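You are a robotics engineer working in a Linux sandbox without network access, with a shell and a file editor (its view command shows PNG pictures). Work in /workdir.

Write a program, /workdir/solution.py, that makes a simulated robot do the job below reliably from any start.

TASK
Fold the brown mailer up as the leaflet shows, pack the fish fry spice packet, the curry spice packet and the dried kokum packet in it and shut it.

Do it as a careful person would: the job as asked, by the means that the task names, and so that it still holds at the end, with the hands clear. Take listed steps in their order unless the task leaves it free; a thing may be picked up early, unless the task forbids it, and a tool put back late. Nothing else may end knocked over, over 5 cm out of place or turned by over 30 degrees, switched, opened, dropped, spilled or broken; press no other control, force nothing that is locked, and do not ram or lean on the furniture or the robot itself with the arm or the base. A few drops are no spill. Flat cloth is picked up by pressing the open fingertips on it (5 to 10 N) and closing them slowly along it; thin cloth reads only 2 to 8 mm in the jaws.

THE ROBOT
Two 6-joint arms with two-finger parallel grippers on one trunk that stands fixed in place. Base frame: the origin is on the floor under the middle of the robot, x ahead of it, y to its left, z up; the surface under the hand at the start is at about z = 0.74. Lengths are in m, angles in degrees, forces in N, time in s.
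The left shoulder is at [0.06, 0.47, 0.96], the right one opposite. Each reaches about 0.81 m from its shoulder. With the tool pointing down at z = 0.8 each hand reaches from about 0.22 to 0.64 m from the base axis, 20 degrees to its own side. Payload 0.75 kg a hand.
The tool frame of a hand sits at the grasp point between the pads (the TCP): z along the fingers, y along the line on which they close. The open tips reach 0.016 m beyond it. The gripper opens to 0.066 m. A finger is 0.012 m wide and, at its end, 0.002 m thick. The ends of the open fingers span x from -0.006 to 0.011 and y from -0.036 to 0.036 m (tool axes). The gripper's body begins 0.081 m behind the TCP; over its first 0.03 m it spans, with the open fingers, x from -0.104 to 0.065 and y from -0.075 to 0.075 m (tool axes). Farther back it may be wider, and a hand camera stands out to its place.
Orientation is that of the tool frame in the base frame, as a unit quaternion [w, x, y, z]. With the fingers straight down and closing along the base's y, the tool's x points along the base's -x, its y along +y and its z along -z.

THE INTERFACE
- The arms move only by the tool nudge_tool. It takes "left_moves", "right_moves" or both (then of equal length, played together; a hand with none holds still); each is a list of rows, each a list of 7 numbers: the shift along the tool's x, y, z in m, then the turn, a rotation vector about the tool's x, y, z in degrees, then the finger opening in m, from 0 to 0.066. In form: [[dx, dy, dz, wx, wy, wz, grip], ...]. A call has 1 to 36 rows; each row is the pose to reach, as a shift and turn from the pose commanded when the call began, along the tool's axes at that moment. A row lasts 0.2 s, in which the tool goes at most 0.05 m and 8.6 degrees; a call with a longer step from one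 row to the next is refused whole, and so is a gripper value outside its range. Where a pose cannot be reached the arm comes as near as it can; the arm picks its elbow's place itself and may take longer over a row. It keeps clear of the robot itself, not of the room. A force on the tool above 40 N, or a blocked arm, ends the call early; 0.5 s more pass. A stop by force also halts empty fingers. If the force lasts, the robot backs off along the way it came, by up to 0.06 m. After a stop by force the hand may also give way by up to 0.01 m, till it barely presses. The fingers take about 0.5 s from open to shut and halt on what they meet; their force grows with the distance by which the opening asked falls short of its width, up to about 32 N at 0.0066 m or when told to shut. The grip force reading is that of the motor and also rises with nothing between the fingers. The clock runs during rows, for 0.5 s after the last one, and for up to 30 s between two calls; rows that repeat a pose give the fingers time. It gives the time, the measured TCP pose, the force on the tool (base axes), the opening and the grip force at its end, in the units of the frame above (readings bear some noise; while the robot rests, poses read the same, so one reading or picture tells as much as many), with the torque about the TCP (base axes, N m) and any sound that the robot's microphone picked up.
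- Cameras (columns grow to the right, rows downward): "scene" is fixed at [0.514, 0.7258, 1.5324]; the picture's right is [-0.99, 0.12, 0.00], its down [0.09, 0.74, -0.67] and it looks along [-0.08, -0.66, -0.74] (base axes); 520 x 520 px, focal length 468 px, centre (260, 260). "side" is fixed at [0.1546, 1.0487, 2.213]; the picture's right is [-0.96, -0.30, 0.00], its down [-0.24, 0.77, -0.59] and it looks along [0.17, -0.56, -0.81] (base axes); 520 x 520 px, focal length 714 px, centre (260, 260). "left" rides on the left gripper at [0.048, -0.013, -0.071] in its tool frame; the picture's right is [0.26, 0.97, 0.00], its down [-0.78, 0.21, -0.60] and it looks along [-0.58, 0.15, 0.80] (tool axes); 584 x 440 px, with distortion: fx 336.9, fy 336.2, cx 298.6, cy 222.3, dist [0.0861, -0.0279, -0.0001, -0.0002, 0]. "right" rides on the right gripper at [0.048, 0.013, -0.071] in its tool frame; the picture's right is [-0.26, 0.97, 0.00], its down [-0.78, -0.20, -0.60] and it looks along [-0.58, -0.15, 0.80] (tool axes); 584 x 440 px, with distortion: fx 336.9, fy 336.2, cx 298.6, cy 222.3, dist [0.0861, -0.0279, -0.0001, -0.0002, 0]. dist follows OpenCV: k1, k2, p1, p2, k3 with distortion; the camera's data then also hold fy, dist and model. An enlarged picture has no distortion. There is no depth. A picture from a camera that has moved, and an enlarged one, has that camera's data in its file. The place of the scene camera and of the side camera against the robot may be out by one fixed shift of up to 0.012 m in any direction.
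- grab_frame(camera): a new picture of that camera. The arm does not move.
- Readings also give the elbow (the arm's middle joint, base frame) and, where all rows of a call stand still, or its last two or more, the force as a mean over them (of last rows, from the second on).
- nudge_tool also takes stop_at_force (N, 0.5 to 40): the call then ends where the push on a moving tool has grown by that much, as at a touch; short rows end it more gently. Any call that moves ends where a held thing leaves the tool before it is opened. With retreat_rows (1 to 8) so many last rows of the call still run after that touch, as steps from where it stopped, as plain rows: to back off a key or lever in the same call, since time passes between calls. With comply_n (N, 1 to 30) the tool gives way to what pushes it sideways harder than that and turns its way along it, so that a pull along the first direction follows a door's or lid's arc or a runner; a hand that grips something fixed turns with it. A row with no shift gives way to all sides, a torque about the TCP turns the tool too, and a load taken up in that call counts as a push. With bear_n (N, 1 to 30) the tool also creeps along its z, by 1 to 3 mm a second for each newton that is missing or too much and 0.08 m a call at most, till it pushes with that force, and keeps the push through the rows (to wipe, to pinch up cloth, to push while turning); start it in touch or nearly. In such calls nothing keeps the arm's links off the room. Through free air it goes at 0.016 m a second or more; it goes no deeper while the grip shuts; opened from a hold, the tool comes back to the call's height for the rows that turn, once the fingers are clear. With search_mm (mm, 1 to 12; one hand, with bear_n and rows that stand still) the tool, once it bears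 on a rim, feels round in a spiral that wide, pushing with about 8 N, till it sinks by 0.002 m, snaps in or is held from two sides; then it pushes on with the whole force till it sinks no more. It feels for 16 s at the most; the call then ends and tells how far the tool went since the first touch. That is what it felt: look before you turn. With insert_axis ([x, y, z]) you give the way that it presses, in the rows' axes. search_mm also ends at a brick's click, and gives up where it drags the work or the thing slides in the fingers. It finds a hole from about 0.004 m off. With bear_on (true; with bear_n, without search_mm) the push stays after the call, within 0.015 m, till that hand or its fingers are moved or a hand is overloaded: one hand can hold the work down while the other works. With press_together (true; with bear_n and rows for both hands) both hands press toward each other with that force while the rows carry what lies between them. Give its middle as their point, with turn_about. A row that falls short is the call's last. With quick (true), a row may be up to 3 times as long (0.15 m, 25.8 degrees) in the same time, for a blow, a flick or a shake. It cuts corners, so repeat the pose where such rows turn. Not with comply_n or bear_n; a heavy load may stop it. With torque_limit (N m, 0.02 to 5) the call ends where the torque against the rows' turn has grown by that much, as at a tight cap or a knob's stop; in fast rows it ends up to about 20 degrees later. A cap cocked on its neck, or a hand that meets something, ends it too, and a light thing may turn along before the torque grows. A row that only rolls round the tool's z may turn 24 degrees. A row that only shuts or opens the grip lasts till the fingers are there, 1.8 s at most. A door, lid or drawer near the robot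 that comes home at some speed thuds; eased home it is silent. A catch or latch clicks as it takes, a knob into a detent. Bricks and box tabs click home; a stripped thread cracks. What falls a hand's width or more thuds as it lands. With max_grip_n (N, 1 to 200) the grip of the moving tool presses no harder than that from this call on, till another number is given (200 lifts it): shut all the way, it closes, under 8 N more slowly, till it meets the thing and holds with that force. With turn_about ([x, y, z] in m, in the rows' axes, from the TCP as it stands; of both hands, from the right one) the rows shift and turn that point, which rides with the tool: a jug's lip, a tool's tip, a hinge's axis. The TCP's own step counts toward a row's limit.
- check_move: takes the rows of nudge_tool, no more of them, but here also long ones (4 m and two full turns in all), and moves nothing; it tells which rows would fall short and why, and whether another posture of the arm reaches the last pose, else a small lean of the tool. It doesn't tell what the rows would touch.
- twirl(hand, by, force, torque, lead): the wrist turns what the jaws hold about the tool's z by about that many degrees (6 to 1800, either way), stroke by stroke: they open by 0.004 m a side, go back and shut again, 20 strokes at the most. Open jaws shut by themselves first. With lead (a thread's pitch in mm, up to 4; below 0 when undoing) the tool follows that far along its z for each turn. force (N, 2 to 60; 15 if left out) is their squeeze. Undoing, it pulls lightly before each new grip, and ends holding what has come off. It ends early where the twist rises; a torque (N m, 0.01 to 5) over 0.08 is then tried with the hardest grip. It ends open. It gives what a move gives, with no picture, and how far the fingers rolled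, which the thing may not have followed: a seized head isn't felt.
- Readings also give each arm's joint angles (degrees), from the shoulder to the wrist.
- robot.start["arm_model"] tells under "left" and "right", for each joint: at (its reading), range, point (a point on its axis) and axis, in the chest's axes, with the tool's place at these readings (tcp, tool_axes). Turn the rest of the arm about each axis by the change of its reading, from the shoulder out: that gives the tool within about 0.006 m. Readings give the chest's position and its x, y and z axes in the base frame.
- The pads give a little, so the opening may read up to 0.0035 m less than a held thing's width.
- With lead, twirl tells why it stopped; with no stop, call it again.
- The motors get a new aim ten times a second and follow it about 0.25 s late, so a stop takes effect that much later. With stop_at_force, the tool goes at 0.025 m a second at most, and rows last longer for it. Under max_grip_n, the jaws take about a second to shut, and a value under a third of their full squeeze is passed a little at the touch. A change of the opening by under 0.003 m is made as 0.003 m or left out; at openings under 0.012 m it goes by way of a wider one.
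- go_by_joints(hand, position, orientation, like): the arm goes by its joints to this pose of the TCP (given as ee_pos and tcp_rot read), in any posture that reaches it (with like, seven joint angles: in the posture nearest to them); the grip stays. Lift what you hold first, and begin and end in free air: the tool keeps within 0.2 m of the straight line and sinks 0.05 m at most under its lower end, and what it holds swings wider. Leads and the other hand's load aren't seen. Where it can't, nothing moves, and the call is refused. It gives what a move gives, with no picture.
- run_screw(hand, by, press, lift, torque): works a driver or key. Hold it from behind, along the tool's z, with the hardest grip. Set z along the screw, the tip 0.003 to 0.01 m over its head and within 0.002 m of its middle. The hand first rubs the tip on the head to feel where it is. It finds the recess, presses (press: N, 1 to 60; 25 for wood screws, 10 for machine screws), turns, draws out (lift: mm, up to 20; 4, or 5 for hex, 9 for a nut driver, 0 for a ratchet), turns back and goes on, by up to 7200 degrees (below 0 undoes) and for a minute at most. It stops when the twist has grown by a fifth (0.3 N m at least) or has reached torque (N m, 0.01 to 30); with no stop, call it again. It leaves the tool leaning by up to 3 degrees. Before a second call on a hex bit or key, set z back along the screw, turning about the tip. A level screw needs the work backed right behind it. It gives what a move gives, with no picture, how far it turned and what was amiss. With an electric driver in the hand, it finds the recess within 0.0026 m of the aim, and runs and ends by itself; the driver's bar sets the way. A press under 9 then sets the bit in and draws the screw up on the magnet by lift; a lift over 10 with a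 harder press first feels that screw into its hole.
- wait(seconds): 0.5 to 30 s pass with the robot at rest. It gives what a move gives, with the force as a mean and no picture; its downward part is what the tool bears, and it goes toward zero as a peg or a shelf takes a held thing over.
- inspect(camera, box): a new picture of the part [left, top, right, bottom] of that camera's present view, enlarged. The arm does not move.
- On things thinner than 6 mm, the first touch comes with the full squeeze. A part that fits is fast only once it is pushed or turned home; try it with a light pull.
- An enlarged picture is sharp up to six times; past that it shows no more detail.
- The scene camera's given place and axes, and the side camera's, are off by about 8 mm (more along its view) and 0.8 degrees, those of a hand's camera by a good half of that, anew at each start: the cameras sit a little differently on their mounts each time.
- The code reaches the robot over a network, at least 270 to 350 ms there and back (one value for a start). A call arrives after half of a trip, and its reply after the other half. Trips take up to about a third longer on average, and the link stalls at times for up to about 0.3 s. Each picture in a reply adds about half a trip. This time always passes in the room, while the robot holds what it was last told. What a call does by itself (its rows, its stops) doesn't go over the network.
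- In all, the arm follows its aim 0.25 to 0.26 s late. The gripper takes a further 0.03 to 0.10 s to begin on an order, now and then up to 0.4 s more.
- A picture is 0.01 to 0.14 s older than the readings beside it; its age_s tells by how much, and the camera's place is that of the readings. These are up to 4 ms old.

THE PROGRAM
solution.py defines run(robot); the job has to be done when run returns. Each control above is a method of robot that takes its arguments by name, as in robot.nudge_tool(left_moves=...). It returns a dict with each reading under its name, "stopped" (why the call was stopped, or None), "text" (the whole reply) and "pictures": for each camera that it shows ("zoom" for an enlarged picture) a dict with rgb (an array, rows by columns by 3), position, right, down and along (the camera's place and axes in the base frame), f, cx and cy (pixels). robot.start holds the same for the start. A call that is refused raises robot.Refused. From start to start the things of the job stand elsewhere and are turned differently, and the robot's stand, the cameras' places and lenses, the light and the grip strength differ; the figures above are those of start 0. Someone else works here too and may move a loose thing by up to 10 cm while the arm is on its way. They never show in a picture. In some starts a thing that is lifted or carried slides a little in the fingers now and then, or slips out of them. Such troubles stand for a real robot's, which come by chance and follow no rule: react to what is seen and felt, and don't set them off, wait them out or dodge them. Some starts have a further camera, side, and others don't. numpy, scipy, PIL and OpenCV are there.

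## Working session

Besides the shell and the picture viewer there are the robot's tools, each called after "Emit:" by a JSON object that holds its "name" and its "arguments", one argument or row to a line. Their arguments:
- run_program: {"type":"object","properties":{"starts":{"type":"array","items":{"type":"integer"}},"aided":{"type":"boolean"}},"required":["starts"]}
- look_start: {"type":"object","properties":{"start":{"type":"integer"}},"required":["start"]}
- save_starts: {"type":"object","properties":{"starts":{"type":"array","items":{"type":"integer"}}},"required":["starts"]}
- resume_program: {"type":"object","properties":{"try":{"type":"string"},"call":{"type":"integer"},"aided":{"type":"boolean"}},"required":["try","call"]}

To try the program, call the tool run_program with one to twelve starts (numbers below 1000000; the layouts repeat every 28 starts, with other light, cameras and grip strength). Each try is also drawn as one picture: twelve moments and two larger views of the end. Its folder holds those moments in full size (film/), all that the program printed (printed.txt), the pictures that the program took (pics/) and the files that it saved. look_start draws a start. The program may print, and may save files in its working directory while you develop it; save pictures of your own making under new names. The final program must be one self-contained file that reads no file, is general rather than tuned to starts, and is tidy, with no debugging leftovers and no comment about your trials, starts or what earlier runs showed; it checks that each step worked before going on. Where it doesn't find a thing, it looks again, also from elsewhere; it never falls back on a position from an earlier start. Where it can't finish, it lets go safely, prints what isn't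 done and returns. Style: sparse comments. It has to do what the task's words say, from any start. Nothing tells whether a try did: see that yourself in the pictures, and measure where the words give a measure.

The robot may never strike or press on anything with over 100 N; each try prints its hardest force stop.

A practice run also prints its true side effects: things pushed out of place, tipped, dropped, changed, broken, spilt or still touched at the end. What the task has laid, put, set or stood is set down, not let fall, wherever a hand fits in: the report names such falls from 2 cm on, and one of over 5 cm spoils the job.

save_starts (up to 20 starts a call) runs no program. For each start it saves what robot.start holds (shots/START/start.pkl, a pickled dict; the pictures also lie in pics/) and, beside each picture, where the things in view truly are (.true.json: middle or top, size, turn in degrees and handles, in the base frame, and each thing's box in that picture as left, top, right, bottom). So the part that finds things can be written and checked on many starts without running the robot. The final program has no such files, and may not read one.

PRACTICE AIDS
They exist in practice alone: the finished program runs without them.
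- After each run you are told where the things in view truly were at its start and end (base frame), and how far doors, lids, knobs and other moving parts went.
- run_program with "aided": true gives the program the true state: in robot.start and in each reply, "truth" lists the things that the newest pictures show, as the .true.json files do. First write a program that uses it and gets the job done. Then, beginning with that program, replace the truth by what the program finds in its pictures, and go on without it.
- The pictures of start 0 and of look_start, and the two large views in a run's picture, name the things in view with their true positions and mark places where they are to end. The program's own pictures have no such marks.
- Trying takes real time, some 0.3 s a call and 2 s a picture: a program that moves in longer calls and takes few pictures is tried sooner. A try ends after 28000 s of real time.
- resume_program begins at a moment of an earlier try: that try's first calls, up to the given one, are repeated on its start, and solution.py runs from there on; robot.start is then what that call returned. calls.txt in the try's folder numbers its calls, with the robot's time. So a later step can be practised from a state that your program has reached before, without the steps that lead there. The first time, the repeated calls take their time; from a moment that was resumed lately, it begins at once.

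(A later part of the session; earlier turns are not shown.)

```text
truly, parts that move: brown mailer right outer wall turns from 90 (shut) to 0 (open) degrees: -0 at the start, -0.2 to 90.3 on the way, 89.6 at the end; brown mailer right front ear turns from 90 (shut) to 0 (open) degrees: -0 at the start, -19.6 to 172 on the way, 89.5 at the end; brown mailer front wall turns from 90 (shut) to 0 (open) degrees: -0 at the start, -0 to 133.7 on the way, 89.3 at the end; brown mailer right wall top turns from 90 (shut) to 0 (open) degrees: 0 at the start, -0.3 to 98.9 on the way, 93.6 at the end; brown mailer right back ear turns from 90 (shut) to 0 (open) degrees: 0 at the start, -38.3 to 172 on the way, 89.5 at the end; brown mailer back wall turns from 90 (shut) to 0 (open) degrees: -0 at the start, -0 to 151 on the way, 91 at the end; brown mailer right inner wall turns from 90 (shut) to 0 (open) degrees: 0 at the start, 0 to 110.6 on the way, 85.8 at the end; brown mailer right lid wing turns from 90 (shut) to 0 (open) degrees: 0 at the start, -23.9 to 172 on the way, 92.8 at the end

start 13: the program ran to its end; ended at 703 s after 362 calls; force stops 2, the hardest at 40 N; side effects: none; picture: runs/079_start13/film.png
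truly, at the start (base frame, m): brown mailer middle [0.31, 0.157, 0.741], turned -105.0 degrees; fish fry spice packet middle [0.359, -0.209, 0.752], turned -75.0 degrees; brown mailer inside top [0.314, 0.156, 0.743], turned -105.0 degrees; curry spice packet middle [0.452, -0.19, 0.752], turned -82.0 degrees; dried kokum packet middle [0.545, -0.17, 0.752], turned -76.0 degrees; brown mailer back wall middle [0.395, 0.133, 0.741], turned to -0.0 degrees (shut 90.0, open 0.0); brown mailer lid middle [0.478, 0.11, 0.741], turned to -0.0 degrees (shut 90.0, open 0.0); brown mailer left back ear middle [0.426, 0.252, 0.741], turned to 0.0 degrees (shut 90.0, open 0.0); brown mailer right back ear middle [0.36, 0.015, 0.741], turned to 0.0 degrees (shut 90.0, open 0.0); narrow parcel tray middle [0.452, -0.19, 0.745], turned -78.0 degrees; brown mailer left lid wing middle [0.509, 0.225, 0.741], turned to 0.0 degrees (shut 90.0, open 0.0); brown mailer right lid wing middle [0.445, -0.004, 0.741], turned to 0.0 degrees (shut 90.0, open 0.0); brown mailer left outer wall middle [0.347, 0.292, 0.741], turned to -0.0 degrees (shut 90.0, open 0.0); brown mailer right outer wall middle [0.272, 0.022, 0.741], turned to -0.0 degrees (shut 90.0, open 0.0); brown mailer front wall middle [0.225, 0.18, 0.741], turned to -0.0 degrees (shut 90.0, open 0.0); brown mailer tuck flap middle [0.558, 0.088, 0.741], turned to -0.0 degrees (shut 90.0, open 0.0)
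truly, at the end (base frame, m): brown mailer middle [0.329, 0.108, 0.741], turned -88.0 degrees; fish fry spice packet middle [0.328, 0.113, 0.751], turned -87.0 degrees; brown mailer inside top [0.333, 0.108, 0.743], turned -88.0 degrees; curry spice packet middle [0.33, 0.109, 0.767], turned -88.0 degrees; dried kokum packet middle [0.33, 0.11, 0.783], turned -87.0 degrees; brown mailer left wall top middle [0.325, 0.208, 0.814], turned to 93.4 degrees (shut 90.0, open 0.0); brown mailer left outer wall middle [0.325, 0.212, 0.778], turned to 89.6 degrees (shut 90.0, open 0.0); brown mailer left front ear middle [0.296, 0.207, 0.777], turned to 89.5 degrees (shut 90.0, open 0.0); brown mailer left lid wing middle [0.328, 0.198, 0.786], turned to 93.7 degrees (shut 90.0, open 0.0); brown mailer left inner wall middle [0.325, 0.204, 0.778], turned to 86.0 degrees (shut 90.0, open 0.0); brown mailer left back ear middle [0.353, 0.209, 0.776], turned to 89.5 degrees (shut 90.0, open 0.0); narrow parcel tray middle [0.452, -0.19, 0.745], turned -78.0 degrees; brown mailer right wall top middle [0.333, 0.008, 0.814], turned to 93.4 degrees (shut 90.0, open 0.0); brown mailer right outer wall middle [0.334, 0.005, 0.778], turned to 89.6 degrees (shut 90.0, open 0.0); brown mailer right front ear middle [0.304, 0.007, 0.777], turned to 89.5 degrees (shut 90.0, open 0.0); brown mailer right inner wall middle [0.333, 0.012, 0.778], turned to 86.0 degrees (shut 90.0, open 0.0)
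truly, parts that move: brown mailer back wall turns from 90 (shut) to 0 (open) degrees: -0 at the start, -0 to 147.9 on the way, 91 at the end; brown mailer lid turns from 90 (shut) to 0 (open) degrees: -0 at the start, -57.9 to 91.5 on the way, 91.4 at the end; brown mailer left back ear turns from 90 (shut) to 0 (open) degrees: 0 at the start, -30.6 to 172 on the way, 89.5 at the end; brown mailer right back ear turns from 90 (shut) to 0 (open) degrees: 0 at the start, -30.6 to 172 on the way, 89.5 at the end; brown mailer left lid wing turns from 90 (shut) to 0 (open) degrees: 0 at the start, -19.9 to 172 on the way, 93.7 at the end; brown mailer right lid wing turns from 90 (shut) to 0 (open) degrees: 0 at the start, -19.9 to 172 on the way, 93.4 at the end; brown mailer left outer wall turns from 90 (shut) to 0 (open) degrees: -0 at the start, -0 to 90.4 on the way, 89.6 at the end; brown mailer right outer wall turns from 90 (shut) to 0 (open) degrees: -0 at the start, -0.2 to 90.3 on the way, 89.6 at the end
TROUBLE a move was cut short
TROUBLE a move was cut short

start 17: the program ran to its end; ended at 835 s after 432 calls; force stops 1, the hardest at 40 N; side effects: none; picture: runs/079_start17/film.png
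truly, at the start (base frame, m): brown mailer middle [0.309, 0.199, 0.741], turned -75.0 degrees; fish fry spice packet middle [0.572, -0.201, 0.752], turned 97.0 degrees; brown mailer inside top [0.313, 0.2, 0.743], turned -75.0 degrees; curry spice packet middle [0.477, -0.208, 0.752], turned 90.0 degrees; dried kokum packet middle [0.382, -0.214, 0.752], turned 96.0 degrees; brown mailer back wall middle [0.394, 0.222, 0.741], turned to -0.0 degrees (shut 90.0, open 0.0); brown mailer right back ear middle [0.424, 0.103, 0.741], turned to 0.0 degrees (shut 90.0, open 0.0); brown mailer lid middle [0.477, 0.244, 0.741], turned to -0.0 degrees (shut 90.0, open 0.0); brown mailer right outer wall middle [0.345, 0.064, 0.741], turned to -0.0 degrees (shut 90.0, open 0.0); brown mailer right lid wing middle [0.507, 0.129, 0.741], turned to 0.0 degrees (shut 90.0, open 0.0); brown mailer front wall middle [0.224, 0.177, 0.741], turned to -0.0 degrees (shut 90.0, open 0.0); brown mailer left back ear middle [0.361, 0.34, 0.741], turned to 0.0 degrees (shut 90.0, open 0.0); brown mailer right wall top middle [0.355, 0.026, 0.741], turned to 0.0 degrees (shut 90.0, open 0.0); brown mailer right front ear middle [0.257, 0.058, 0.741], turned to -0.0 degrees (shut 90.0, open 0.0); brown mailer left outer wall middle [0.273, 0.335, 0.741], turned to -0.0 degrees (shut 90.0, open 0.0); brown mailer left lid wing middle [0.446, 0.359, 0.741], turned to 0.0 degrees (shut 90.0, open 0.0)
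truly, at the end (base frame, m): brown mailer middle [0.325, 0.11, 0.741], turned -89.0 degrees; fish fry spice packet middle [0.324, 0.118, 0.751], turned 91.0 degrees; brown mailer inside top [0.329, 0.11, 0.743], turned -89.0 degrees; curry spice packet middle [0.324, 0.109, 0.767], turned 92.0 degrees; dried kokum packet middle [0.324, 0.111, 0.783], turned 91.0 degrees; brown mailer left wall top middle [0.323, 0.21, 0.814], turned to 93.3 degrees (shut 90.0, open 0.0); brown mailer left outer wall middle [0.323, 0.214, 0.778], turned to 89.6 degrees (shut 90.0, open 0.0); brown mailer left front ear middle [0.294, 0.21, 0.777], turned to 89.5 degrees (shut 90.0, open 0.0); brown mailer left lid wing middle [0.326, 0.2, 0.786], turned to 93.8 degrees (shut 90.0, open 0.0); brown mailer left inner wall middle [0.323, 0.206, 0.779], turned to 86.1 degrees (shut 90.0, open 0.0); brown mailer left back ear middle [0.351, 0.211, 0.776], turned to 89.5 degrees (shut 90.0, open 0.0); brown mailer right wall top middle [0.328, 0.01, 0.814], turned to 93.8 degrees (shut 90.0, open 0.0); narrow parcel tray middle [0.477, -0.208, 0.745], turned 94.0 degrees; brown mailer right outer wall middle [0.328, 0.007, 0.778], turned to 89.6 degrees (shut 90.0, open 0.0); brown mailer right front ear middle [0.299, 0.009, 0.777], turned to 89.5 degrees (shut 90.0, open 0.0); brown mailer right inner wall middle [0.327, 0.014, 0.778], turned to 85.6 degrees (shut 90.0, open 0.0)
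truly, parts that move: brown mailer back wall turns from 90 (shut) to 0 (open) degrees: -0 at the start, -0.1 to 150.6 on the way, 91 at the end; brown mailer right back ear turns from 90 (shut) to 0 (open) degrees: 0 at the start, -37.8 to 172 on the way, 89.5 at the end; brown mailer lid turns from 90 (shut) to 0 (open) degrees: -0 at the start, -61.3 to 91.5 on the way, 91.5 at the end; brown mailer right outer wall turns from 90 (shut) to 0 (open) degrees: -0 at the start, -0.1 to 90.3 on the way, 89.6 at the end; brown mailer right lid wing turns from 90 (shut) to 0 (open) degrees: 0 at the start, -21.8 to 172 on the way, 92.5 at the end; brown mailer front wall turns from 90 (shut) to 0 (open) degrees: -0 at the start, -0 to 137.4 on the way, 89.3 at the end; brown mailer left back ear turns from 90 (shut) to 0 (open) degrees: 0 at the start, -42 to 172 on the way, 89.5 at the end; brown mailer right wall top turns from 90 (shut) to 0 (open) degrees: 0 at the start, -0.3 to 98.9 on the way, 93.8 at the end
TROUBLE a move was cut short

start 18: the program ran to its end; ended at 642 s after 323 calls; force stops 0; side effects: none; picture: runs/079_start18/film.png
truly, at the start (base frame, m): brown mailer middle [0.451, 0.259, 0.741], turned -70.0 degrees; fish fry spice packet middle [0.614, -0.249, 0.752], turned 67.0 degrees; brown mailer inside top [0.454, 0.26, 0.743], turned -70.0 degrees; curry spice packet middle [0.529, -0.207, 0.752], turned 60.0 degrees; dried kokum packet middle [0.444, -0.165, 0.752], turned 66.0 degrees; brown mailer right front ear middle [0.412, 0.114, 0.741], turned to -0.0 degrees (shut 90.0, open 0.0); brown mailer front wall middle [0.368, 0.228, 0.741], turned to -0.0 degrees (shut 90.0, open 0.0); brown mailer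 right outer wall middle [0.499, 0.127, 0.741], turned to -0.0 degrees (shut 90.0, open 0.0); narrow parcel tray middle [0.529, -0.207, 0.745], turned 64.0 degrees; brown mailer right wall top middle [0.513, 0.09, 0.741], turned to 0.0 degrees (shut 90.0, open 0.0); brown mailer left front ear middle [0.327, 0.344, 0.741], turned to -0.0 degrees (shut 90.0, open 0.0); brown mailer right inner wall middle [0.526, 0.053, 0.741], turned to 0.0 degrees (shut 90.0, open 0.0); brown mailer right back ear middle [0.574, 0.173, 0.741], turned to 0.0 degrees (shut 90.0, open 0.0); brown mailer back wall middle [0.533, 0.289, 0.741], turned to -0.0 degrees (shut 90.0, open 0.0); brown mailer left outer wall middle [0.402, 0.39, 0.741], turned to -0.0 degrees (shut 90.0, open 0.0); brown mailer left wall top middle [0.389, 0.428, 0.741], turned to 0.0 degrees (shut 90.0, open 0.0)
truly, at the end (base frame, m): brown mailer middle [0.32, 0.117, 0.741], turned -88.0 degrees; fish fry spice packet middle [0.317, 0.122, 0.751], turned -89.0 degrees; brown mailer inside top [0.324, 0.117, 0.743], turned -88.0 degrees; curry spice packet middle [0.319, 0.114, 0.767], turned 92.0 degrees; dried kokum packet middle [0.32, 0.116, 0.783], turned 91.0 degrees; brown mailer left wall top middle [0.317, 0.217, 0.814], turned to 94.4 degrees (shut 90.0, open 0.0); brown mailer left outer wall middle [0.317, 0.22, 0.778], turned to 89.7 degrees (shut 90.0, open 0.0); brown mailer left front ear middle [0.288, 0.216, 0.777], turned to 89.5 degrees (shut 90.0, open 0.0); brown mailer left lid wing middle [0.32, 0.207, 0.786], turned to 93.4 degrees (shut 90.0, open 0.0); brown mailer left inner wall middle [0.317, 0.213, 0.778], turned to 85.0 degrees (shut 90.0, open 0.0); brown mailer left back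 ear middle [0.345, 0.217, 0.776], turned to 89.5 degrees (shut 90.0, open 0.0); brown mailer right wall top middle [0.323, 0.016, 0.814], turned to 94.5 degrees (shut 90.0, open 0.0); brown mailer right outer wall middle [0.323, 0.013, 0.778], turned to 89.7 degrees (shut 90.0, open 0.0); brown mailer right front ear middle [0.294, 0.016, 0.777], turned to 89.5 degrees (shut 90.0, open 0.0); brown mailer right inner wall middle [0.323, 0.02, 0.778], turned to 84.9 degrees (shut 90.0, open 0.0); brown mailer right lid wing middle [0.325, 0.026, 0.786], turned to 93.0 degrees (shut 90.0, open 0.0)
truly, parts that move: brown mailer right front ear turns from 90 (shut) to 0 (open) degrees: -0 at the start, -10.4 to 172 on the way, 89.5 at the end; brown mailer front wall turns from 90 (shut) to 0 (open) degrees: -0 at the start, -0 to 137.9 on the way, 89.3 at the end; brown mailer right outer wall turns from 90 (shut) to 0 (open) degrees: -0 at the start, -0 to 90.3 on the way, 89.7 at the end; brown mailer right wall top turns from 90 (shut) to 0 (open) degrees: 0 at the start, -0.3 to 98.8 on the way, 94.5 at the end; brown mailer left front ear turns from 90 (shut) to 0 (open) degrees: -0 at the start, -6.5 to 172 on the way, 89.5 at the end; brown mailer right inner wall turns from 90 (shut) to 0 (open) degrees: 0 at the start, 0 to 111.3 on the way, 84.9 at the end; brown mailer right back ear turns from 90 (shut) to 0 (open) degrees: 0 at the start, -37.8 to 172 on the way, 89.5 at the end; brown mailer back wall turns from 90 (shut) to 0 (open) degrees: -0 at the start, -0.2 to 150.8 on the way, 91 at the end

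start 21: the program ran to its end; ended at 673 s after 344 calls; force stops 1, the hardest at 40 N; side effects: none; picture: runs/079_start21/film.png
truly, at the start (base frame, m): brown mailer middle [0.273, 0.084, 0.741], turned -72.0 degrees; fish fry spice packet middle [0.565, -0.291, 0.752], turned 119.0 degrees; brown mailer inside top [0.277, 0.085, 0.743], turned -72.0 degrees; curry spice packet middle [0.479, -0.332, 0.752], turned 112.0 degrees; dried kokum packet middle [0.394, -0.374, 0.752], turned 118.0 degrees; narrow parcel tray middle [0.479, -0.332, 0.745], turned 116.0 degrees; brown mailer back wall middle [0.357, 0.112, 0.741], turned to -0.0 degrees (shut 90.0, open 0.0); brown mailer front wall middle [0.19, 0.057, 0.741], turned to -0.0 degrees (shut 90.0, open 0.0); brown mailer right outer wall middle [0.317, -0.049, 0.741], turned to -0.0 degrees (shut 90.0, open 0.0); brown mailer right back ear middle [0.394, -0.005, 0.741], turned to 0.0 degrees (shut 90.0, open 0.0); brown mailer right front ear middle [0.23, -0.06, 0.741], turned to -0.0 degrees (shut 90.0, open 0.0); brown mailer right wall top middle [0.33, -0.087, 0.741], turned to 0.0 degrees (shut 90.0, open 0.0); brown mailer right inner wall middle [0.342, -0.124, 0.741], turned to 0.0 degrees (shut 90.0, open 0.0); brown mailer left outer wall middle [0.229, 0.217, 0.741], turned to -0.0 degrees (shut 90.0, open 0.0); brown mailer lid middle [0.439, 0.139, 0.741], turned to -0.0 degrees (shut 90.0, open 0.0); brown mailer left back ear middle [0.317, 0.228, 0.741], turned to 0.0 degrees (shut 90.0, open 0.0)
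truly, at the end (base frame, m): brown mailer middle [0.322, 0.118, 0.741], turned -90.0 degrees; fish fry spice packet middle [0.32, 0.124, 0.751], turned 91.0 degrees; brown mailer inside top [0.326, 0.118, 0.743], turned -90.0 degrees; curry spice packet middle [0.32, 0.118, 0.767], turned 90.0 degrees; dried kokum packet middle [0.321, 0.117, 0.783], turned 89.0 degrees; brown mailer left wall top middle [0.322, 0.218, 0.814], turned to 93.3 degrees (shut 90.0, open 0.0); brown mailer left outer wall middle [0.322, 0.221, 0.778], turned to 89.6 degrees (shut 90.0, open 0.0); brown mailer left front ear middle [0.293, 0.218, 0.777], turned to 89.5 degrees (shut 90.0, open 0.0); brown mailer left lid wing middle [0.324, 0.209, 0.786], turned to 91.7 degrees (shut 90.0, open 0.0); brown mailer left inner wall middle [0.322, 0.214, 0.779], turned to 86.1 degrees (shut 90.0, open 0.0); brown mailer left back ear middle [0.35, 0.218, 0.776], turned to 89.5 degrees (shut 90.0, open 0.0); brown mailer right wall top middle [0.321, 0.017, 0.814], turned to 94.3 degrees (shut 90.0, open 0.0); brown mailer right outer wall middle [0.321, 0.014, 0.778], turned to 89.7 degrees (shut 90.0, open 0.0); brown mailer right front ear middle [0.292, 0.018, 0.777], turned to 89.5 degrees (shut 90.0, open 0.0); brown mailer right lid wing middle [0.324, 0.027, 0.786], turned to 92.8 degrees (shut 90.0, open 0.0); brown mailer right inner wall middle [0.321, 0.021, 0.778], turned to 85.1 degrees (shut 90.0, open 0.0)
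truly, parts that move: brown mailer back wall turns from 90 (shut) to 0 (open) degrees: -0 at the start, -0 to 150.6 on the way, 91 at the end; brown mailer front wall turns from 90 (shut) to 0 (open) degrees: -0 at the start, -0 to 136.1 on the way, 89.3 at the end; brown mailer right outer wall turns from 90 (shut) to 0 (open) degrees: -0 at the start, -0.2 to 90.3 on the way, 89.7 at the end; brown mailer right back ear turns from 90 (shut) to 0 (open) degrees: 0 at the start, -40.4 to 172 on the way, 89.5 at the end; brown mailer right front ear turns from 90 (shut) to 0 (open) degrees: -0 at the start, -10.8 to 172 on the way, 89.5 at the end; brown mailer right wall top turns from 90 (shut) to 0 (open) degrees: 0 at the start, -0.2 to 98.8 on the way, 94.3 at the end; brown mailer right inner wall turns from 90 (shut) to 0 (open) degrees: 0 at the start, 0 to 111.1 on the way, 85.1 at the end; brown mailer left outer wall turns from 90 (shut) to 0 (open) degrees: -0 at the start, -0 to 90.4 on the way, 89.6 at the end
TROUBLE a move was cut short

start 22: the program ran to its end; ended at 701 s after 364 calls; force stops 1, the hardest at 40 N; side effects: none; picture: runs/079_start22/film.png
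truly, at the start (base frame, m): brown mailer middle [0.32, 0.203, 0.741], turned -82.0 degrees; fish fry spice packet middle [0.513, -0.182, 0.752], turned 93.0 degrees; brown mailer inside top [0.324, 0.204, 0.743], turned -82.0 degrees; curry spice packet middle [0.418, -0.182, 0.752], turned 86.0 degrees; dried kokum packet middle [0.323, -0.182, 0.752], turned 92.0 degrees; brown mailer back wall middle [0.408, 0.215, 0.741], turned to -0.0 degrees (shut 90.0, open 0.0); brown mailer front wall middle [0.233, 0.192, 0.741], turned to -0.0 degrees (shut 90.0, open 0.0); brown mailer right back ear middle [0.422, 0.093, 0.741], turned to 0.0 degrees (shut 90.0, open 0.0); brown mailer left back ear middle [0.39, 0.336, 0.741], turned to 0.0 degrees (shut 90.0, open 0.0); brown mailer lid middle [0.493, 0.226, 0.741], turned to -0.0 degrees (shut 90.0, open 0.0); brown mailer right outer wall middle [0.339, 0.065, 0.741], turned to -0.0 degrees (shut 90.0, open 0.0); brown mailer left outer wall middle [0.302, 0.342, 0.741], turned to -0.0 degrees (shut 90.0, open 0.0); brown mailer right front ear middle [0.251, 0.07, 0.741], turned to -0.0 degrees (shut 90.0, open 0.0); brown mailer left front ear middle [0.219, 0.314, 0.741], turned to -0.0 degrees (shut 90.0, open 0.0); brown mailer right lid wing middle [0.508, 0.108, 0.741], turned to 0.0 degrees (shut 90.0, open 0.0); brown mailer right wall top middle [0.344, 0.025, 0.741], turned to 0.0 degrees (shut 90.0, open 0.0)
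truly, at the end (base frame, m): brown mailer middle [0.321, 0.111, 0.741], turned -90.0 degrees; fish fry spice packet middle [0.319, 0.119, 0.751], turned 91.0 degrees; brown mailer inside top [0.325, 0.111, 0.743], turned -90.0 degrees; curry spice packet middle [0.319, 0.113, 0.767], turned 91.0 degrees; dried kokum packet middle [0.319, 0.111, 0.783], turned 90.0 degrees; brown mailer left wall top middle [0.32, 0.212, 0.814], turned to 93.3 degrees (shut 90.0, open 0.0); brown mailer left outer wall middle [0.32, 0.215, 0.778], turned to 89.6 degrees (shut 90.0, open 0.0); brown mailer left front ear middle [0.291, 0.211, 0.777], turned to 89.5 degrees (shut 90.0, open 0.0); brown mailer left lid wing middle [0.323, 0.203, 0.786], turned to 91.5 degrees (shut 90.0, open 0.0); brown mailer left inner wall middle [0.32, 0.208, 0.779], turned to 86.2 degrees (shut 90.0, open 0.0); narrow parcel tray middle [0.418, -0.182, 0.745], turned 90.0 degrees; brown mailer left back ear middle [0.348, 0.212, 0.776], turned to 89.5 degrees (shut 90.0, open 0.0); brown mailer right wall top middle [0.321, 0.011, 0.814], turned to 93.5 degrees (shut 90.0, open 0.0); brown mailer right outer wall middle [0.321, 0.008, 0.778], turned to 89.6 degrees (shut 90.0, open 0.0); brown mailer right front ear middle [0.292, 0.011, 0.777], turned to 89.5 degrees (shut 90.0, open 0.0); brown mailer right inner wall middle [0.321, 0.015, 0.778], turned to 86.0 degrees (shut 90.0, open 0.0)
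truly, parts that move: brown mailer back wall turns from 90 (shut) to 0 (open) degrees: -0 at the start, -0 to 150.8 on the way, 91 at the end; brown mailer front wall turns from 90 (shut) to 0 (open) degrees: -0 at the start, -0 to 134.4 on the way, 89.3 at the end; brown mailer right back ear turns from 90 (shut) to 0 (open) degrees: 0 at the start, -37.8 to 172 on the way, 89.5 at the end; brown mailer left back ear turns from 90 (shut) to 0 (open) degrees: 0 at the start, -42.6 to 172 on the way, 89.5 at the end; brown mailer lid turns from 90 (shut) to 0 (open) degrees: -0 at the start, -61.4 to 91.5 on the way, 91.4 at the end; brown mailer right outer wall turns from 90 (shut) to 0 (open) degrees: -0 at the start, -0 to 90 on the way, 89.6 at the end; brown mailer left outer wall turns from 90 (shut) to 0 (open) degrees: -0 at the start, -0 to 90.4 on the way, 89.6 at the end; brown mailer right front ear turns from 90 (shut) to 0 (open) degrees: -0 at the start, -10.6 to 172 on the way, 89.5 at the end
TROUBLE a move was cut short

start 23: the program ran to its end; ended at 675 s after 347 calls; force stops 0; side effects: none; picture: runs/079_start23/film.png
truly, at the start (base frame, m): brown mailer middle [0.397, 0.313, 0.741], turned -111.0 degrees; fish fry spice packet middle [0.327, -0.259, 0.752], turned 6.0 degrees; brown mailer inside top [0.4, 0.312, 0.743], turned -111.0 degrees; curry spice packet middle [0.322, -0.164, 0.752], turned -1.0 degrees; dried kokum packet middle [0.317, -0.069, 0.752], turned 5.0 degrees; narrow parcel tray middle [0.322, -0.164, 0.745], turned 3.0 degrees; brown mailer right front ear middle [0.272, 0.23, 0.741], turned to -0.0 degrees (shut 90.0, open 0.0); brown mailer right outer wall middle [0.347,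 0.183, 0.741], turned to -0.0 degrees (shut 90.0, open 0.0); brown mailer right inner wall middle [0.319, 0.109, 0.741], turned to 0.0 degrees (shut 90.0, open 0.0); brown mailer front wall middle [0.315, 0.345, 0.741], turned to -0.0 degrees (shut 90.0, open 0.0); brown mailer right wall top middle [0.332, 0.145, 0.741], turned to 0.0 degrees (shut 90.0, open 0.0); brown mailer right back ear middle [0.434, 0.168, 0.741], turned to 0.0 degrees (shut 90.0, open 0.0); brown mailer back wall middle [0.479, 0.282, 0.741], turned to -0.0 degrees (shut 90.0, open 0.0); brown mailer left front ear middle [0.359, 0.459, 0.741], turned to -0.0 degrees (shut 90.0, open 0.0); brown mailer right lid wing middle [0.516, 0.141, 0.741], turned to 0.0 degrees (shut 90.0, open 0.0); brown mailer left outer wall middle [0.446, 0.444, 0.741], turned to -0.0 degrees (shut 90.0, open 0.0)
truly, at the end (base frame, m): brown mailer middle [0.322, 0.113, 0.741], turned -90.0 degrees; fish fry spice packet middle [0.324, 0.115, 0.751], turned 92.0 degrees; brown mailer inside top [0.326, 0.113, 0.743], turned -90.0 degrees; curry spice packet middle [0.325, 0.105, 0.767], turned -90.0 degrees; dried kokum packet middle [0.326, 0.097, 0.783], turned -90.0 degrees; brown mailer left wall top middle [0.321, 0.213, 0.814], turned to 94.7 degrees (shut 90.0, open 0.0); narrow parcel tray middle [0.322, -0.175, 0.745], turned 1.0 degrees; brown mailer left outer wall middle [0.321, 0.217, 0.778], turned to 89.7 degrees (shut 90.0, open 0.0); brown mailer left front ear middle [0.292, 0.213, 0.777], turned to 89.5 degrees (shut 90.0, open 0.0); brown mailer left lid wing middle [0.324, 0.204, 0.786], turned to 93.5 degrees (shut 90.0, open 0.0); brown mailer left inner wall middle [0.321, 0.21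, 0.778], turned to 84.7 degrees (shut 90.0, open 0.0); brown mailer left back ear middle [0.349, 0.214, 0.776], turned to 89.5 degrees (shut 90.0, open 0.0); brown mailer right wall top middle [0.322, 0.013, 0.814], turned to 94.1 degrees (shut 90.0, open 0.0); brown mailer right outer wall middle [0.322, 0.01, 0.778], turned to 89.6 degrees (shut 90.0, open 0.0); brown mailer right front ear middle [0.293, 0.013, 0.777], turned to 89.5 degrees (shut 90.0, open 0.0); brown mailer right inner wall middle [0.322, 0.017, 0.778], turned to 85.3 degrees (shut 90.0, open 0.0)
truly, parts that move: brown mailer right front ear turns from 90 (shut) to 0 (open) degrees: -0 at the start, -14.4 to 172 on the way, 89.5 at the end; brown mailer right outer wall turns from 90 (shut) to 0 (open) degrees: -0 at the start, -0 to 90.3 on the way, 89.6 at the end; brown mailer right inner wall turns from 90 (shut) to 0 (open) degrees: 0 at the start, -0.1 to 110.3 on the way, 85.3 at the end; brown mailer front wall turns from 90 (shut) to 0 (open) degrees: -0 at the start, -0 to 138.4 on the way, 89.3 at the end; brown mailer right wall top turns from 90 (shut) to 0 (open) degrees: 0 at the start, -0.3 to 99 on the way, 94.1 at the end; brown mailer right back ear turns from 90 (shut) to 0 (open) degrees: 0 at the start, -37.9 to 172 on the way, 89.5 at the end; brown mailer back wall turns from 90 (shut) to 0 (open) degrees: -0 at the start, -0 to 150.6 on the way, 91 at the end; brown mailer left front ear turns from 90 (shut) to 0 (open) degrees: -0 at the start, -8.2 to 172 on the way, 89.5 at the end

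start 24: the program ran to its end; ended at 674 s after 334 calls; force stops 0; side effects: none; picture: runs/079_start24/film.png
truly, at the start (base frame, m): brown mailer middle [0.358, 0.204, 0.741], turned -54.0 degrees; fish fry spice packet middle [0.406, -0.256, 0.752], turned -100.0 degrees; brown mailer inside top [0.361, 0.206, 0.743], turned -54.0 degrees; curry spice packet middle [0.498, -0.277, 0.752], turned -107.0 degrees; dried kokum packet middle [0.591, -0.298, 0.752], turned -101.0 degrees; narrow parcel tray middle [0.498, -0.277, 0.745], turned -103.0 degrees; brown mailer front wall middle [0.287, 0.153, 0.741], turned to -0.0 degrees (shut 90.0, open 0.0); brown mailer right front ear middle [0.36, 0.054, 0.741], turned to -0.0 degrees (shut 90.0, open 0.0); brown mailer right outer wall middle [0.44, 0.091, 0.741], turned to -0.0 degrees (shut 90.0, open 0.0); brown mailer right wall top middle [0.463, 0.058, 0.741], turned to 0.0 degrees (shut 90.0, open 0.0); brown mailer back wall middle [0.429, 0.256, 0.741], turned to -0.0 degrees (shut 90.0, open 0.0); brown mailer right back ear middle [0.5, 0.155, 0.741], turned to 0.0 degrees (shut 90.0, open 0.0); brown mailer left front ear middle [0.216, 0.253, 0.741], turned to -0.0 degrees (shut 90.0, open 0.0); brown mailer right inner wall middle [0.486, 0.027, 0.741], turned to 0.0 degrees (shut 90.0, open 0.0); brown mailer left outer wall middle [0.276, 0.318, 0.741], turned to -0.0 degrees (shut 90.0, open 0.0); brown mailer left back ear middle [0.356, 0.354, 0.741], turned to 0.0 degrees (shut 90.0, open 0.0)
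truly, at the end (base frame, m): brown mailer middle [0.322, 0.113, 0.741], turned -91.0 degrees; fish fry spice packet middle [0.322, 0.12, 0.751], turned -89.0 degrees; brown mailer inside top [0.326, 0.113, 0.743], turned -91.0 degrees; curry spice packet middle [0.321, 0.109, 0.767], turned -89.0 degrees; dried kokum packet middle [0.321, 0.112, 0.783], turned -90.0 degrees; brown mailer left wall top middle [0.324, 0.213, 0.814], turned to 94.0 degrees (shut 90.0, open 0.0); brown mailer left outer wall middle [0.324, 0.216, 0.778], turned to 89.6 degrees (shut 90.0, open 0.0); brown mailer left front ear middle [0.295, 0.213, 0.777], turned to 89.5 degrees (shut 90.0, open 0.0); brown mailer left lid wing middle [0.326, 0.203, 0.786], turned to 92.3 degrees (shut 90.0, open 0.0); brown mailer left inner wall middle [0.324, 0.209, 0.778], turned to 85.5 degrees (shut 90.0, open 0.0); brown mailer left back ear middle [0.352, 0.212, 0.776], turned to 89.5 degrees (shut 90.0, open 0.0); brown mailer right wall top middle [0.321, 0.012, 0.814], turned to 93.5 degrees (shut 90.0, open 0.0); brown mailer right outer wall middle [0.321, 0.009, 0.778], turned to 89.6 degrees (shut 90.0, open 0.0); brown mailer right front ear middle [0.292, 0.013, 0.777], turned to 89.5 degrees (shut 90.0, open 0.0); brown mailer right inner wall middle [0.321, 0.016, 0.778], turned to 85.9 degrees (shut 90.0, open 0.0); brown mailer right lid wing middle [0.324, 0.022, 0.786], turned to 93.8 degrees (shut 90.0, open 0.0)
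truly, parts that move: brown mailer front wall turns from 90 (shut) to 0 (open) degrees: -0 at the start, -0 to 137.3 on the way, 89.3 at the end; brown mailer right front ear turns from 90 (shut) to 0 (open) degrees: -0 at the start, -8.5 to 172 on the way, 89.5 at the end; brown mailer right outer wall turns from 90 (shut) to 0 (open) degrees: -0 at the start, -0 to 90.3 on the way, 89.6 at the end; brown mailer right wall top turns from 90 (shut) to 0 (open) degrees: 0 at the start, -0.2 to 99.1 on the way, 93.5 at the end; brown mailer back wall turns from 90 (shut) to 0 (open) degrees: -0 at the start, -0 to 150.4 on the way, 91 at the end; brown mailer right back ear turns from 90 (shut) to 0 (open) degrees: 0 at the start, -38 to 172 on the way, 89.5 at the end; brown mailer left front ear turns from 90 (shut) to 0 (open) degrees: -0 at the start, -5.1 to 172 on the way, 89.5 at the end; brown mailer right inner wall turns from 90 (shut) to 0 (open) degrees: 0 at the start, 0 to 111.4 on the way, 85.9 at the end

start 26: the program ran to its end; ended at 687 s after 347 calls; force stops 1, the hardest at 40 N; side effects: none; picture: runs/079_start26/film.png
truly, at the start (base frame, m): brown mailer middle [0.324, 0.173, 0.741], turned -98.0 degrees; fish fry spice packet middle [0.337, -0.356, 0.752], turned -23.0 degrees; brown mailer inside top [0.328, 0.172, 0.743], turned -98.0 degrees; curry spice packet middle [0.378, -0.27, 0.752], turned -30.0 degrees; dried kokum packet middle [0.419, -0.184, 0.752], turned -24.0 degrees; brown mailer right outer wall middle [0.306, 0.034, 0.741], turned to -0.0 degrees (shut 90.0, open 0.0); brown mailer right back ear middle [0.394, 0.04, 0.741], turned to 0.0 degrees (shut 90.0, open 0.0); narrow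 parcel tray middle [0.378, -0.27, 0.745], turned -26.0 degrees; brown mailer right wall top middle [0.301, -0.006, 0.741], turned to 0.0 degrees (shut 90.0, open 0.0); brown mailer back wall middle [0.412, 0.161, 0.741], turned to -0.0 degrees (shut 90.0, open 0.0); brown mailer right inner wall middle [0.295, -0.044, 0.741], turned to 0.0 degrees (shut 90.0, open 0.0); brown mailer right front ear middle [0.222, 0.062, 0.741], turned to -0.0 degrees (shut 90.0, open 0.0); brown mailer right lid wing middle [0.481, 0.032, 0.741], turned to 0.0 degrees (shut 90.0, open 0.0); brown mailer front wall middle [0.237, 0.184, 0.741], turned to -0.0 degrees (shut 90.0, open 0.0); brown mailer lid middle [0.497, 0.15, 0.741], turned to -0.0 degrees (shut 90.0, open 0.0); brown mailer left back ear middle [0.426, 0.283, 0.741], turned to 0.0 degrees (shut 90.0, open 0.0)
truly, at the end (base frame, m): brown mailer middle [0.32, 0.115, 0.741], turned -91.0 degrees; fish fry spice packet middle [0.32, 0.122, 0.751], turned 90.0 degrees; brown mailer inside top [0.324, 0.115, 0.743], turned -91.0 degrees; curry spice packet middle [0.319, 0.113, 0.767], turned -90.0 degrees; dried kokum packet middle [0.319, 0.109, 0.783], turned -91.0 degrees; brown mailer left wall top middle [0.322, 0.215, 0.814], turned to 92.7 degrees (shut 90.0, open 0.0); narrow parcel tray middle [0.378, -0.27, 0.745], turned -26.0 degrees; brown mailer left outer wall middle [0.322, 0.219, 0.778], turned to 89.6 degrees (shut 90.0, open 0.0); brown mailer left front ear middle [0.292, 0.215, 0.777], turned to 89.7 degrees (shut 90.0, open 0.0); brown mailer left lid wing middle [0.324, 0.206, 0.786], turned to 92.7 degrees (shut 90.0, open 0.0); brown mailer left inner wall middle [0.322, 0.212, 0.779],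 turned to 86.7 degrees (shut 90.0, open 0.0); brown mailer left back ear middle [0.35, 0.215, 0.776], turned to 89.8 degrees (shut 90.0, open 0.0); brown mailer right wall top middle [0.319, 0.015, 0.814], turned to 94.3 degrees (shut 90.0, open 0.0); brown mailer right outer wall middle [0.319, 0.012, 0.778], turned to 89.7 degrees (shut 90.0, open 0.0); brown mailer right front ear middle [0.29, 0.015, 0.777], turned to 89.5 degrees (shut 90.0, open 0.0); brown mailer right lid wing middle [0.322, 0.024, 0.786], turned to 92.9 degrees (shut 90.0, open 0.0)
truly, parts that move: brown mailer right outer wall turns from 90 (shut) to 0 (open) degrees: -0 at the start, -0 to 90.3 on the way, 89.7 at the end; brown mailer right back ear turns from 90 (shut) to 0 (open) degrees: 0 at the start, -38.1 to 172 on the way, 89.5 at the end; brown mailer right wall top turns from 90 (shut) to 0 (open) degrees: 0 at the start, -0.3 to 98.7 on the way, 94.3 at the end; brown mailer back wall turns from 90 (shut) to 0 (open) degrees: -0 at the start, -0 to 150.4 on the way, 91 at the end; brown mailer right inner wall turns from 90 (shut) to 0 (open) degrees: 0 at the start, 0 to 110.9 on the way, 84.6 at the end; brown mailer right front ear turns from 90 (shut) to 0 (open) degrees: -0 at the start, -8.4 to 172 on the way, 89.5 at the end; brown mailer right lid wing turns from 90 (shut) to 0 (open) degrees: 0 at the start, -22.1 to 172 on the way, 92.9 at the end; brown mailer front wall turns from 90 (shut) to 0 (open) degrees: -0 at the start, -0 to 138.7 on the way, 89.3 at the end
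TROUBLE a move was cut short

start 27: the program ran to its end; ended at 741 s after 368 calls; force stops 2, the hardest at 40 N; side effects: none; picture: runs/079_start27/film.png
truly, at the start (base frame, m): brown mailer middle [0.289, 0.238, 0.741], turned -93.0 degrees; fish fry spice packet middle [0.343, -0.127, 0.752], turned -162.0 degrees; brown mailer inside top [0.293, 0.238, 0.743], turned -93.0 degrees; curry spice packet middle [0.368, -0.218, 0.752], turned -169.0 degrees; dried kokum packet middle [0.392, -0.31, 0.752], turned -163.0 degrees; brown mailer back wall middle [0.377, 0.234, 0.741], turned to -0.0 degrees (shut 90.0, open 0.0); brown mailer right back ear middle [0.369, 0.111, 0.741], turned to 0.0 degrees (shut 90.0, open 0.0); brown mailer lid middle [0.463, 0.229, 0.741], turned to -0.0 degrees (shut 90.0, open 0.0); brown mailer right lid wing middle [0.456, 0.111, 0.741], turned to 0.0 degrees (shut 90.0, open 0.0); brown mailer right outer wall middle [0.281, 0.099, 0.741], turned to -0.0 degrees (shut 90.0, open 0.0); brown mailer right wall top middle [0.279, 0.059, 0.741], turned to 0.0 degrees (shut 90.0, open 0.0); brown mailer left back ear middle [0.381, 0.357, 0.741], turned to 0.0 degrees (shut 90.0, open 0.0); brown mailer tuck flap middle [0.545, 0.225, 0.741], turned to -0.0 degrees (shut 90.0, open 0.0); brown mailer front wall middle [0.201, 0.243, 0.741], turned to -0.0 degrees (shut 90.0, open 0.0); brown mailer right front ear middle [0.196, 0.12, 0.741], turned to -0.0 degrees (shut 90.0, open 0.0); brown mailer right inner wall middle [0.277, 0.02, 0.741], turned to 0.0 degrees (shut 90.0, open 0.0)
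truly, at the end (base frame, m): brown mailer middle [0.321, 0.122, 0.741], turned -86.0 degrees; fish fry spice packet middle [0.319, 0.124, 0.751], turned -86.0 degrees; brown mailer inside top [0.325, 0.122, 0.743], turned -86.0 degrees; curry spice packet middle [0.322, 0.123, 0.767], turned 93.0 degrees; dried kokum packet middle [0.323, 0.121, 0.783], turned -87.0 degrees; brown mailer left wall top middle [0.314, 0.222, 0.814], turned to 93.0 degrees (shut 90.0, open 0.0); narrow parcel tray middle [0.343, -0.239, 0.745], turned -173.0 degrees; brown mailer left outer wall middle [0.314, 0.225, 0.778], turned to 89.6 degrees (shut 90.0, open 0.0); brown mailer left lid wing middle [0.317, 0.213, 0.786], turned to 92.0 degrees (shut 90.0, open 0.0); brown mailer left front ear middle [0.285, 0.22, 0.777], turned to 89.5 degrees (shut 90.0, open 0.0); brown mailer left inner wall middle [0.314, 0.218, 0.779], turned to 86.4 degrees (shut 90.0, open 0.0); brown mailer left back ear middle [0.342, 0.223, 0.776], turned to 89.5 degrees (shut 90.0, open 0.0); brown mailer right wall top middle [0.327, 0.022, 0.814], turned to 93.3 degrees (shut 90.0, open 0.0); brown mailer right outer wall middle [0.327, 0.018, 0.778], turned to 89.6 degrees (shut 90.0, open 0.0); brown mailer right front ear middle [0.298, 0.02, 0.777], turned to 89.5 degrees (shut 90.0, open 0.0); brown mailer right inner wall middle [0.327, 0.025, 0.779], turned to 86.1 degrees (shut 90.0, open 0.0)
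truly, parts that move: brown mailer back wall turns from 90 (shut) to 0 (open) degrees: -0 at the start, -0 to 151.3 on the way, 91 at the end; brown mailer right back ear turns from 90 (shut) to 0 (open) degrees: 0 at the start, -38.1 to 172 on the way, 89.5 at the end; brown mailer lid turns from 90 (shut) to 0 (open) degrees: -0 at the start, -61 to 90.8 on the way, 90.8 at the end; brown mailer right lid wing turns from 90 (shut) to 0 (open) degrees: 0 at the start, -21.6 to 172 on the way, 93.3 at the end; brown mailer right outer wall turns from 90 (shut) to 0 (open) degrees: -0 at the start, -0.3 to 90.3 on the way, 89.6 at the end; brown mailer right wall top turns from 90 (shut) to 0 (open) degrees: 0 at the start, -0.2 to 98.9 on the way, 93.3 at the end; brown mailer left back ear turns from 90 (shut) to 0 (open) degrees: 0 at the start, -44.7 to 172 on the way, 89.5 at the end; brown mailer tuck flap turns from 90 (shut) to 0 (open) degrees: -0 at the start, -1.5 to 132.1 on the way, 88.8 at the end
TROUBLE a move was cut short
TROUBLE a move was cut short
```

```bash
cd /workdir && ./sm 079 | cut -c1-200; for s in 13 17 21 22 26 27; do grep -B1 -E 'force|Force' runs/079_start$s/log.txt | grep -vE '^##|^--' | cut -c1-190 | sed -E 's/ +/ /g' | head -4; done
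```

```text
079_start0 ('end', 656)
079_start13 ('end', 702) trouble1:16 back_wall1:10 trouble2:15 back_wall2:51 front_wall2:78 hold_front2:9 left_ears2:25 left_side2:28 left_latch2:35 right_ears:58
     TROUBLE a move was cut short [('back_wall', 1046), ('set_back', 1028), ('bring', 934), ('slide', 922), ('play', 289)]
     TROUBLE a move was cut short [('back_wall', 1046), ('set_back', 1028), ('bring', 934), ('slide', 922), ('play', 289)]
079_start17 ('end', 834) trouble1:18 back_wall1:52 front_wall1:153 hold_front1:10 left_ears1:26 left_side1:43 left_latch1:34 right_ears:58 pack:115
     TROUBLE a move was cut short [('back_wall', 1046), ('set_back', 1028), ('bring', 934), ('slide', 922), ('play', 289)]
079_start18 ('end', 642)
079_start21 ('end', 672) trouble1:15 back_wall1:50 front_wall1:79 left_ears1:25 left_side1:30 left_latch1:34 right_ears:57
     TROUBLE a move was cut short [('back_wall', 1046), ('set_back', 1028), ('bring', 934), ('slide', 922), ('play', 289)]
079_start22 ('end', 700) trouble1:15 back_wall1:52 front_wall1:90 hold_front1:10 left_ears1:25 left_side1:30 left_latch1:33 right_ears:57
     TROUBLE a move was cut short [('back_wall', 1046), ('set_back', 1028), ('bring', 934), ('slide', 922), ('play', 289)]
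079_start23 ('end', 674) fold_tuck:58
079_start24 ('end', 673) right_ears:58
079_start26 ('end', 686) trouble1:15 back_wall1:52 front_wall1:79 left_ears1:25 left_side1:30 left_latch1:34 right_ears:57
     TROUBLE a move was cut short [('back_wall', 1046), ('set_back', 1028), ('bring', 934), ('slide', 922), ('play', 289)]
079_start27 ('end', 740) trouble1:20 back_wall1:10 trouble2:16 back_wall2:53 front_wall2:81 left_ears2:26 left_side2:30 left_latch2:35 right_ears:59 pack:113
     TROUBLE a move was cut short [('back_wall', 1046), ('set_back', 1028), ('bring', 934), ('slide', 922), ('play', 289)]
     TROUBLE a move was cut short [('back_wall', 1046), ('set_back', 1028), ('bring', 934), ('slide', 922), ('play', 289)]
079_start5 ('end', 656) right_ears:55
079_start7 ('end', 647)
51 92s r [309 14 761] [ 2 -5 0] F [-2 -6 18] w0.0 | 299 233 -1 3/0 back=42
52 94s l [324 276 761] [-94 3 4] F [ 1 -1 1] w0.3 stopped in row 6 (left hand): the force on the tool passed its limit at 40 N (the readings are from after the stop); the commanded pose
52 94s r [329 16 761] [-50 -2 4] F [-1 -2 5] w0.0 stopped in row 6 (left hand): the force on the tool passed its limit at 40 N (the readings are from after the stop); the commanded pose
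66 117s r [321 16 761] [-1 -4 0] F [-2 -3 14] w0.0 | 313 235 -1 4/0 back=41
69 121s r [306 8 761] [ 3 -6 0] F [-1 -3 15] w0.0 | 302 228 -1 1/0 back=42
70 124s l [350 274 761] [-67 -1 4] F [1 0 2] w0.1 stopped in row 10 (left hand): the force on the tool passed its limit at 40 N (the readings are from after the stop); the commanded pose 
70 124s r [347 9 761] [-32 -10 4] F [0 1 3] w0.0 stopped in row 10 (left hand): the force on the tool passed its limit at 40 N (the readings are from after the stop); the commanded pose 
51 91s r [294 21 760] [-1 -4 -1] F [-2 -5 15] w0.0 | 299 243 -1 -1/0 back=42
52 94s l [349 279 761] [-68 6 4] F [3 0 4] w0.7 stopped in row 9 (left hand): the force on the tool passed its limit at 40 N (the readings are from after the stop); the commanded pose is
52 94s r [333 21 760] [-47 3 4] F [2 1 4] w0.0 stopped in row 9 (left hand): the force on the tool passed its limit at 40 N (the readings are from after the stop); the commanded pose is
61 105s r [309 19 761] [ 1 -4 1] F [-1 -3 15] w0.0 | 305 241 -1 0/0 back=41
62 108s l [351 280 761] [-64 7 4] F [0 0 0] w0.0 stopped in row 9 (left hand): the force on the tool passed its limit at 40 N (the readings are from after the stop); the commanded pose i
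62 108s r [343 16 762] [-36 -1 4] F [2 2 3] w0.0 stopped in row 9 (left hand): the force on the tool passed its limit at 40 N (the readings are from after the stop); the commanded pose i
51 94s r [309 17 761] [ 1 -5 0] F [-1 -1 14] w0.0 | 303 238 -1 2/0 back=41
52 96s l [348 278 761] [-68 5 4] F [ 3 -2 1] w0.0 stopped in row 9 (left hand): the force on the tool passed its limit at 40 N (the readings are from after the stop); the commanded pose
52 96s r [345 16 762] [-34 -2 4] F [4 4 2] w0.0 stopped in row 9 (left hand): the force on the tool passed its limit at 40 N (the readings are from after the stop); the commanded pose is
44 81s r [280 79 761] [ 2 -4 1] F [ 0 0 14] w0.0 | 286 230 -1 -3/0 back=42
45 84s l [337 272 762] [-81 -2 4] F [2 0 1] w0.1 stopped in row 10 (left hand): the force on the tool passed its limit at 40 N (the readings are from after the stop); the commanded pose i
45 84s r [329 81 762] [-60 -10 4] F [2 3 4] w0.0 stopped in row 10 (left hand): the force on the tool passed its limit at 40 N (the readings are from after the stop); the commanded pose i
61 111s r [292 10 761] [-4 -3 0] F [-2 -2 12] w0.0 | 322 234 -1 0/0 back=40
```

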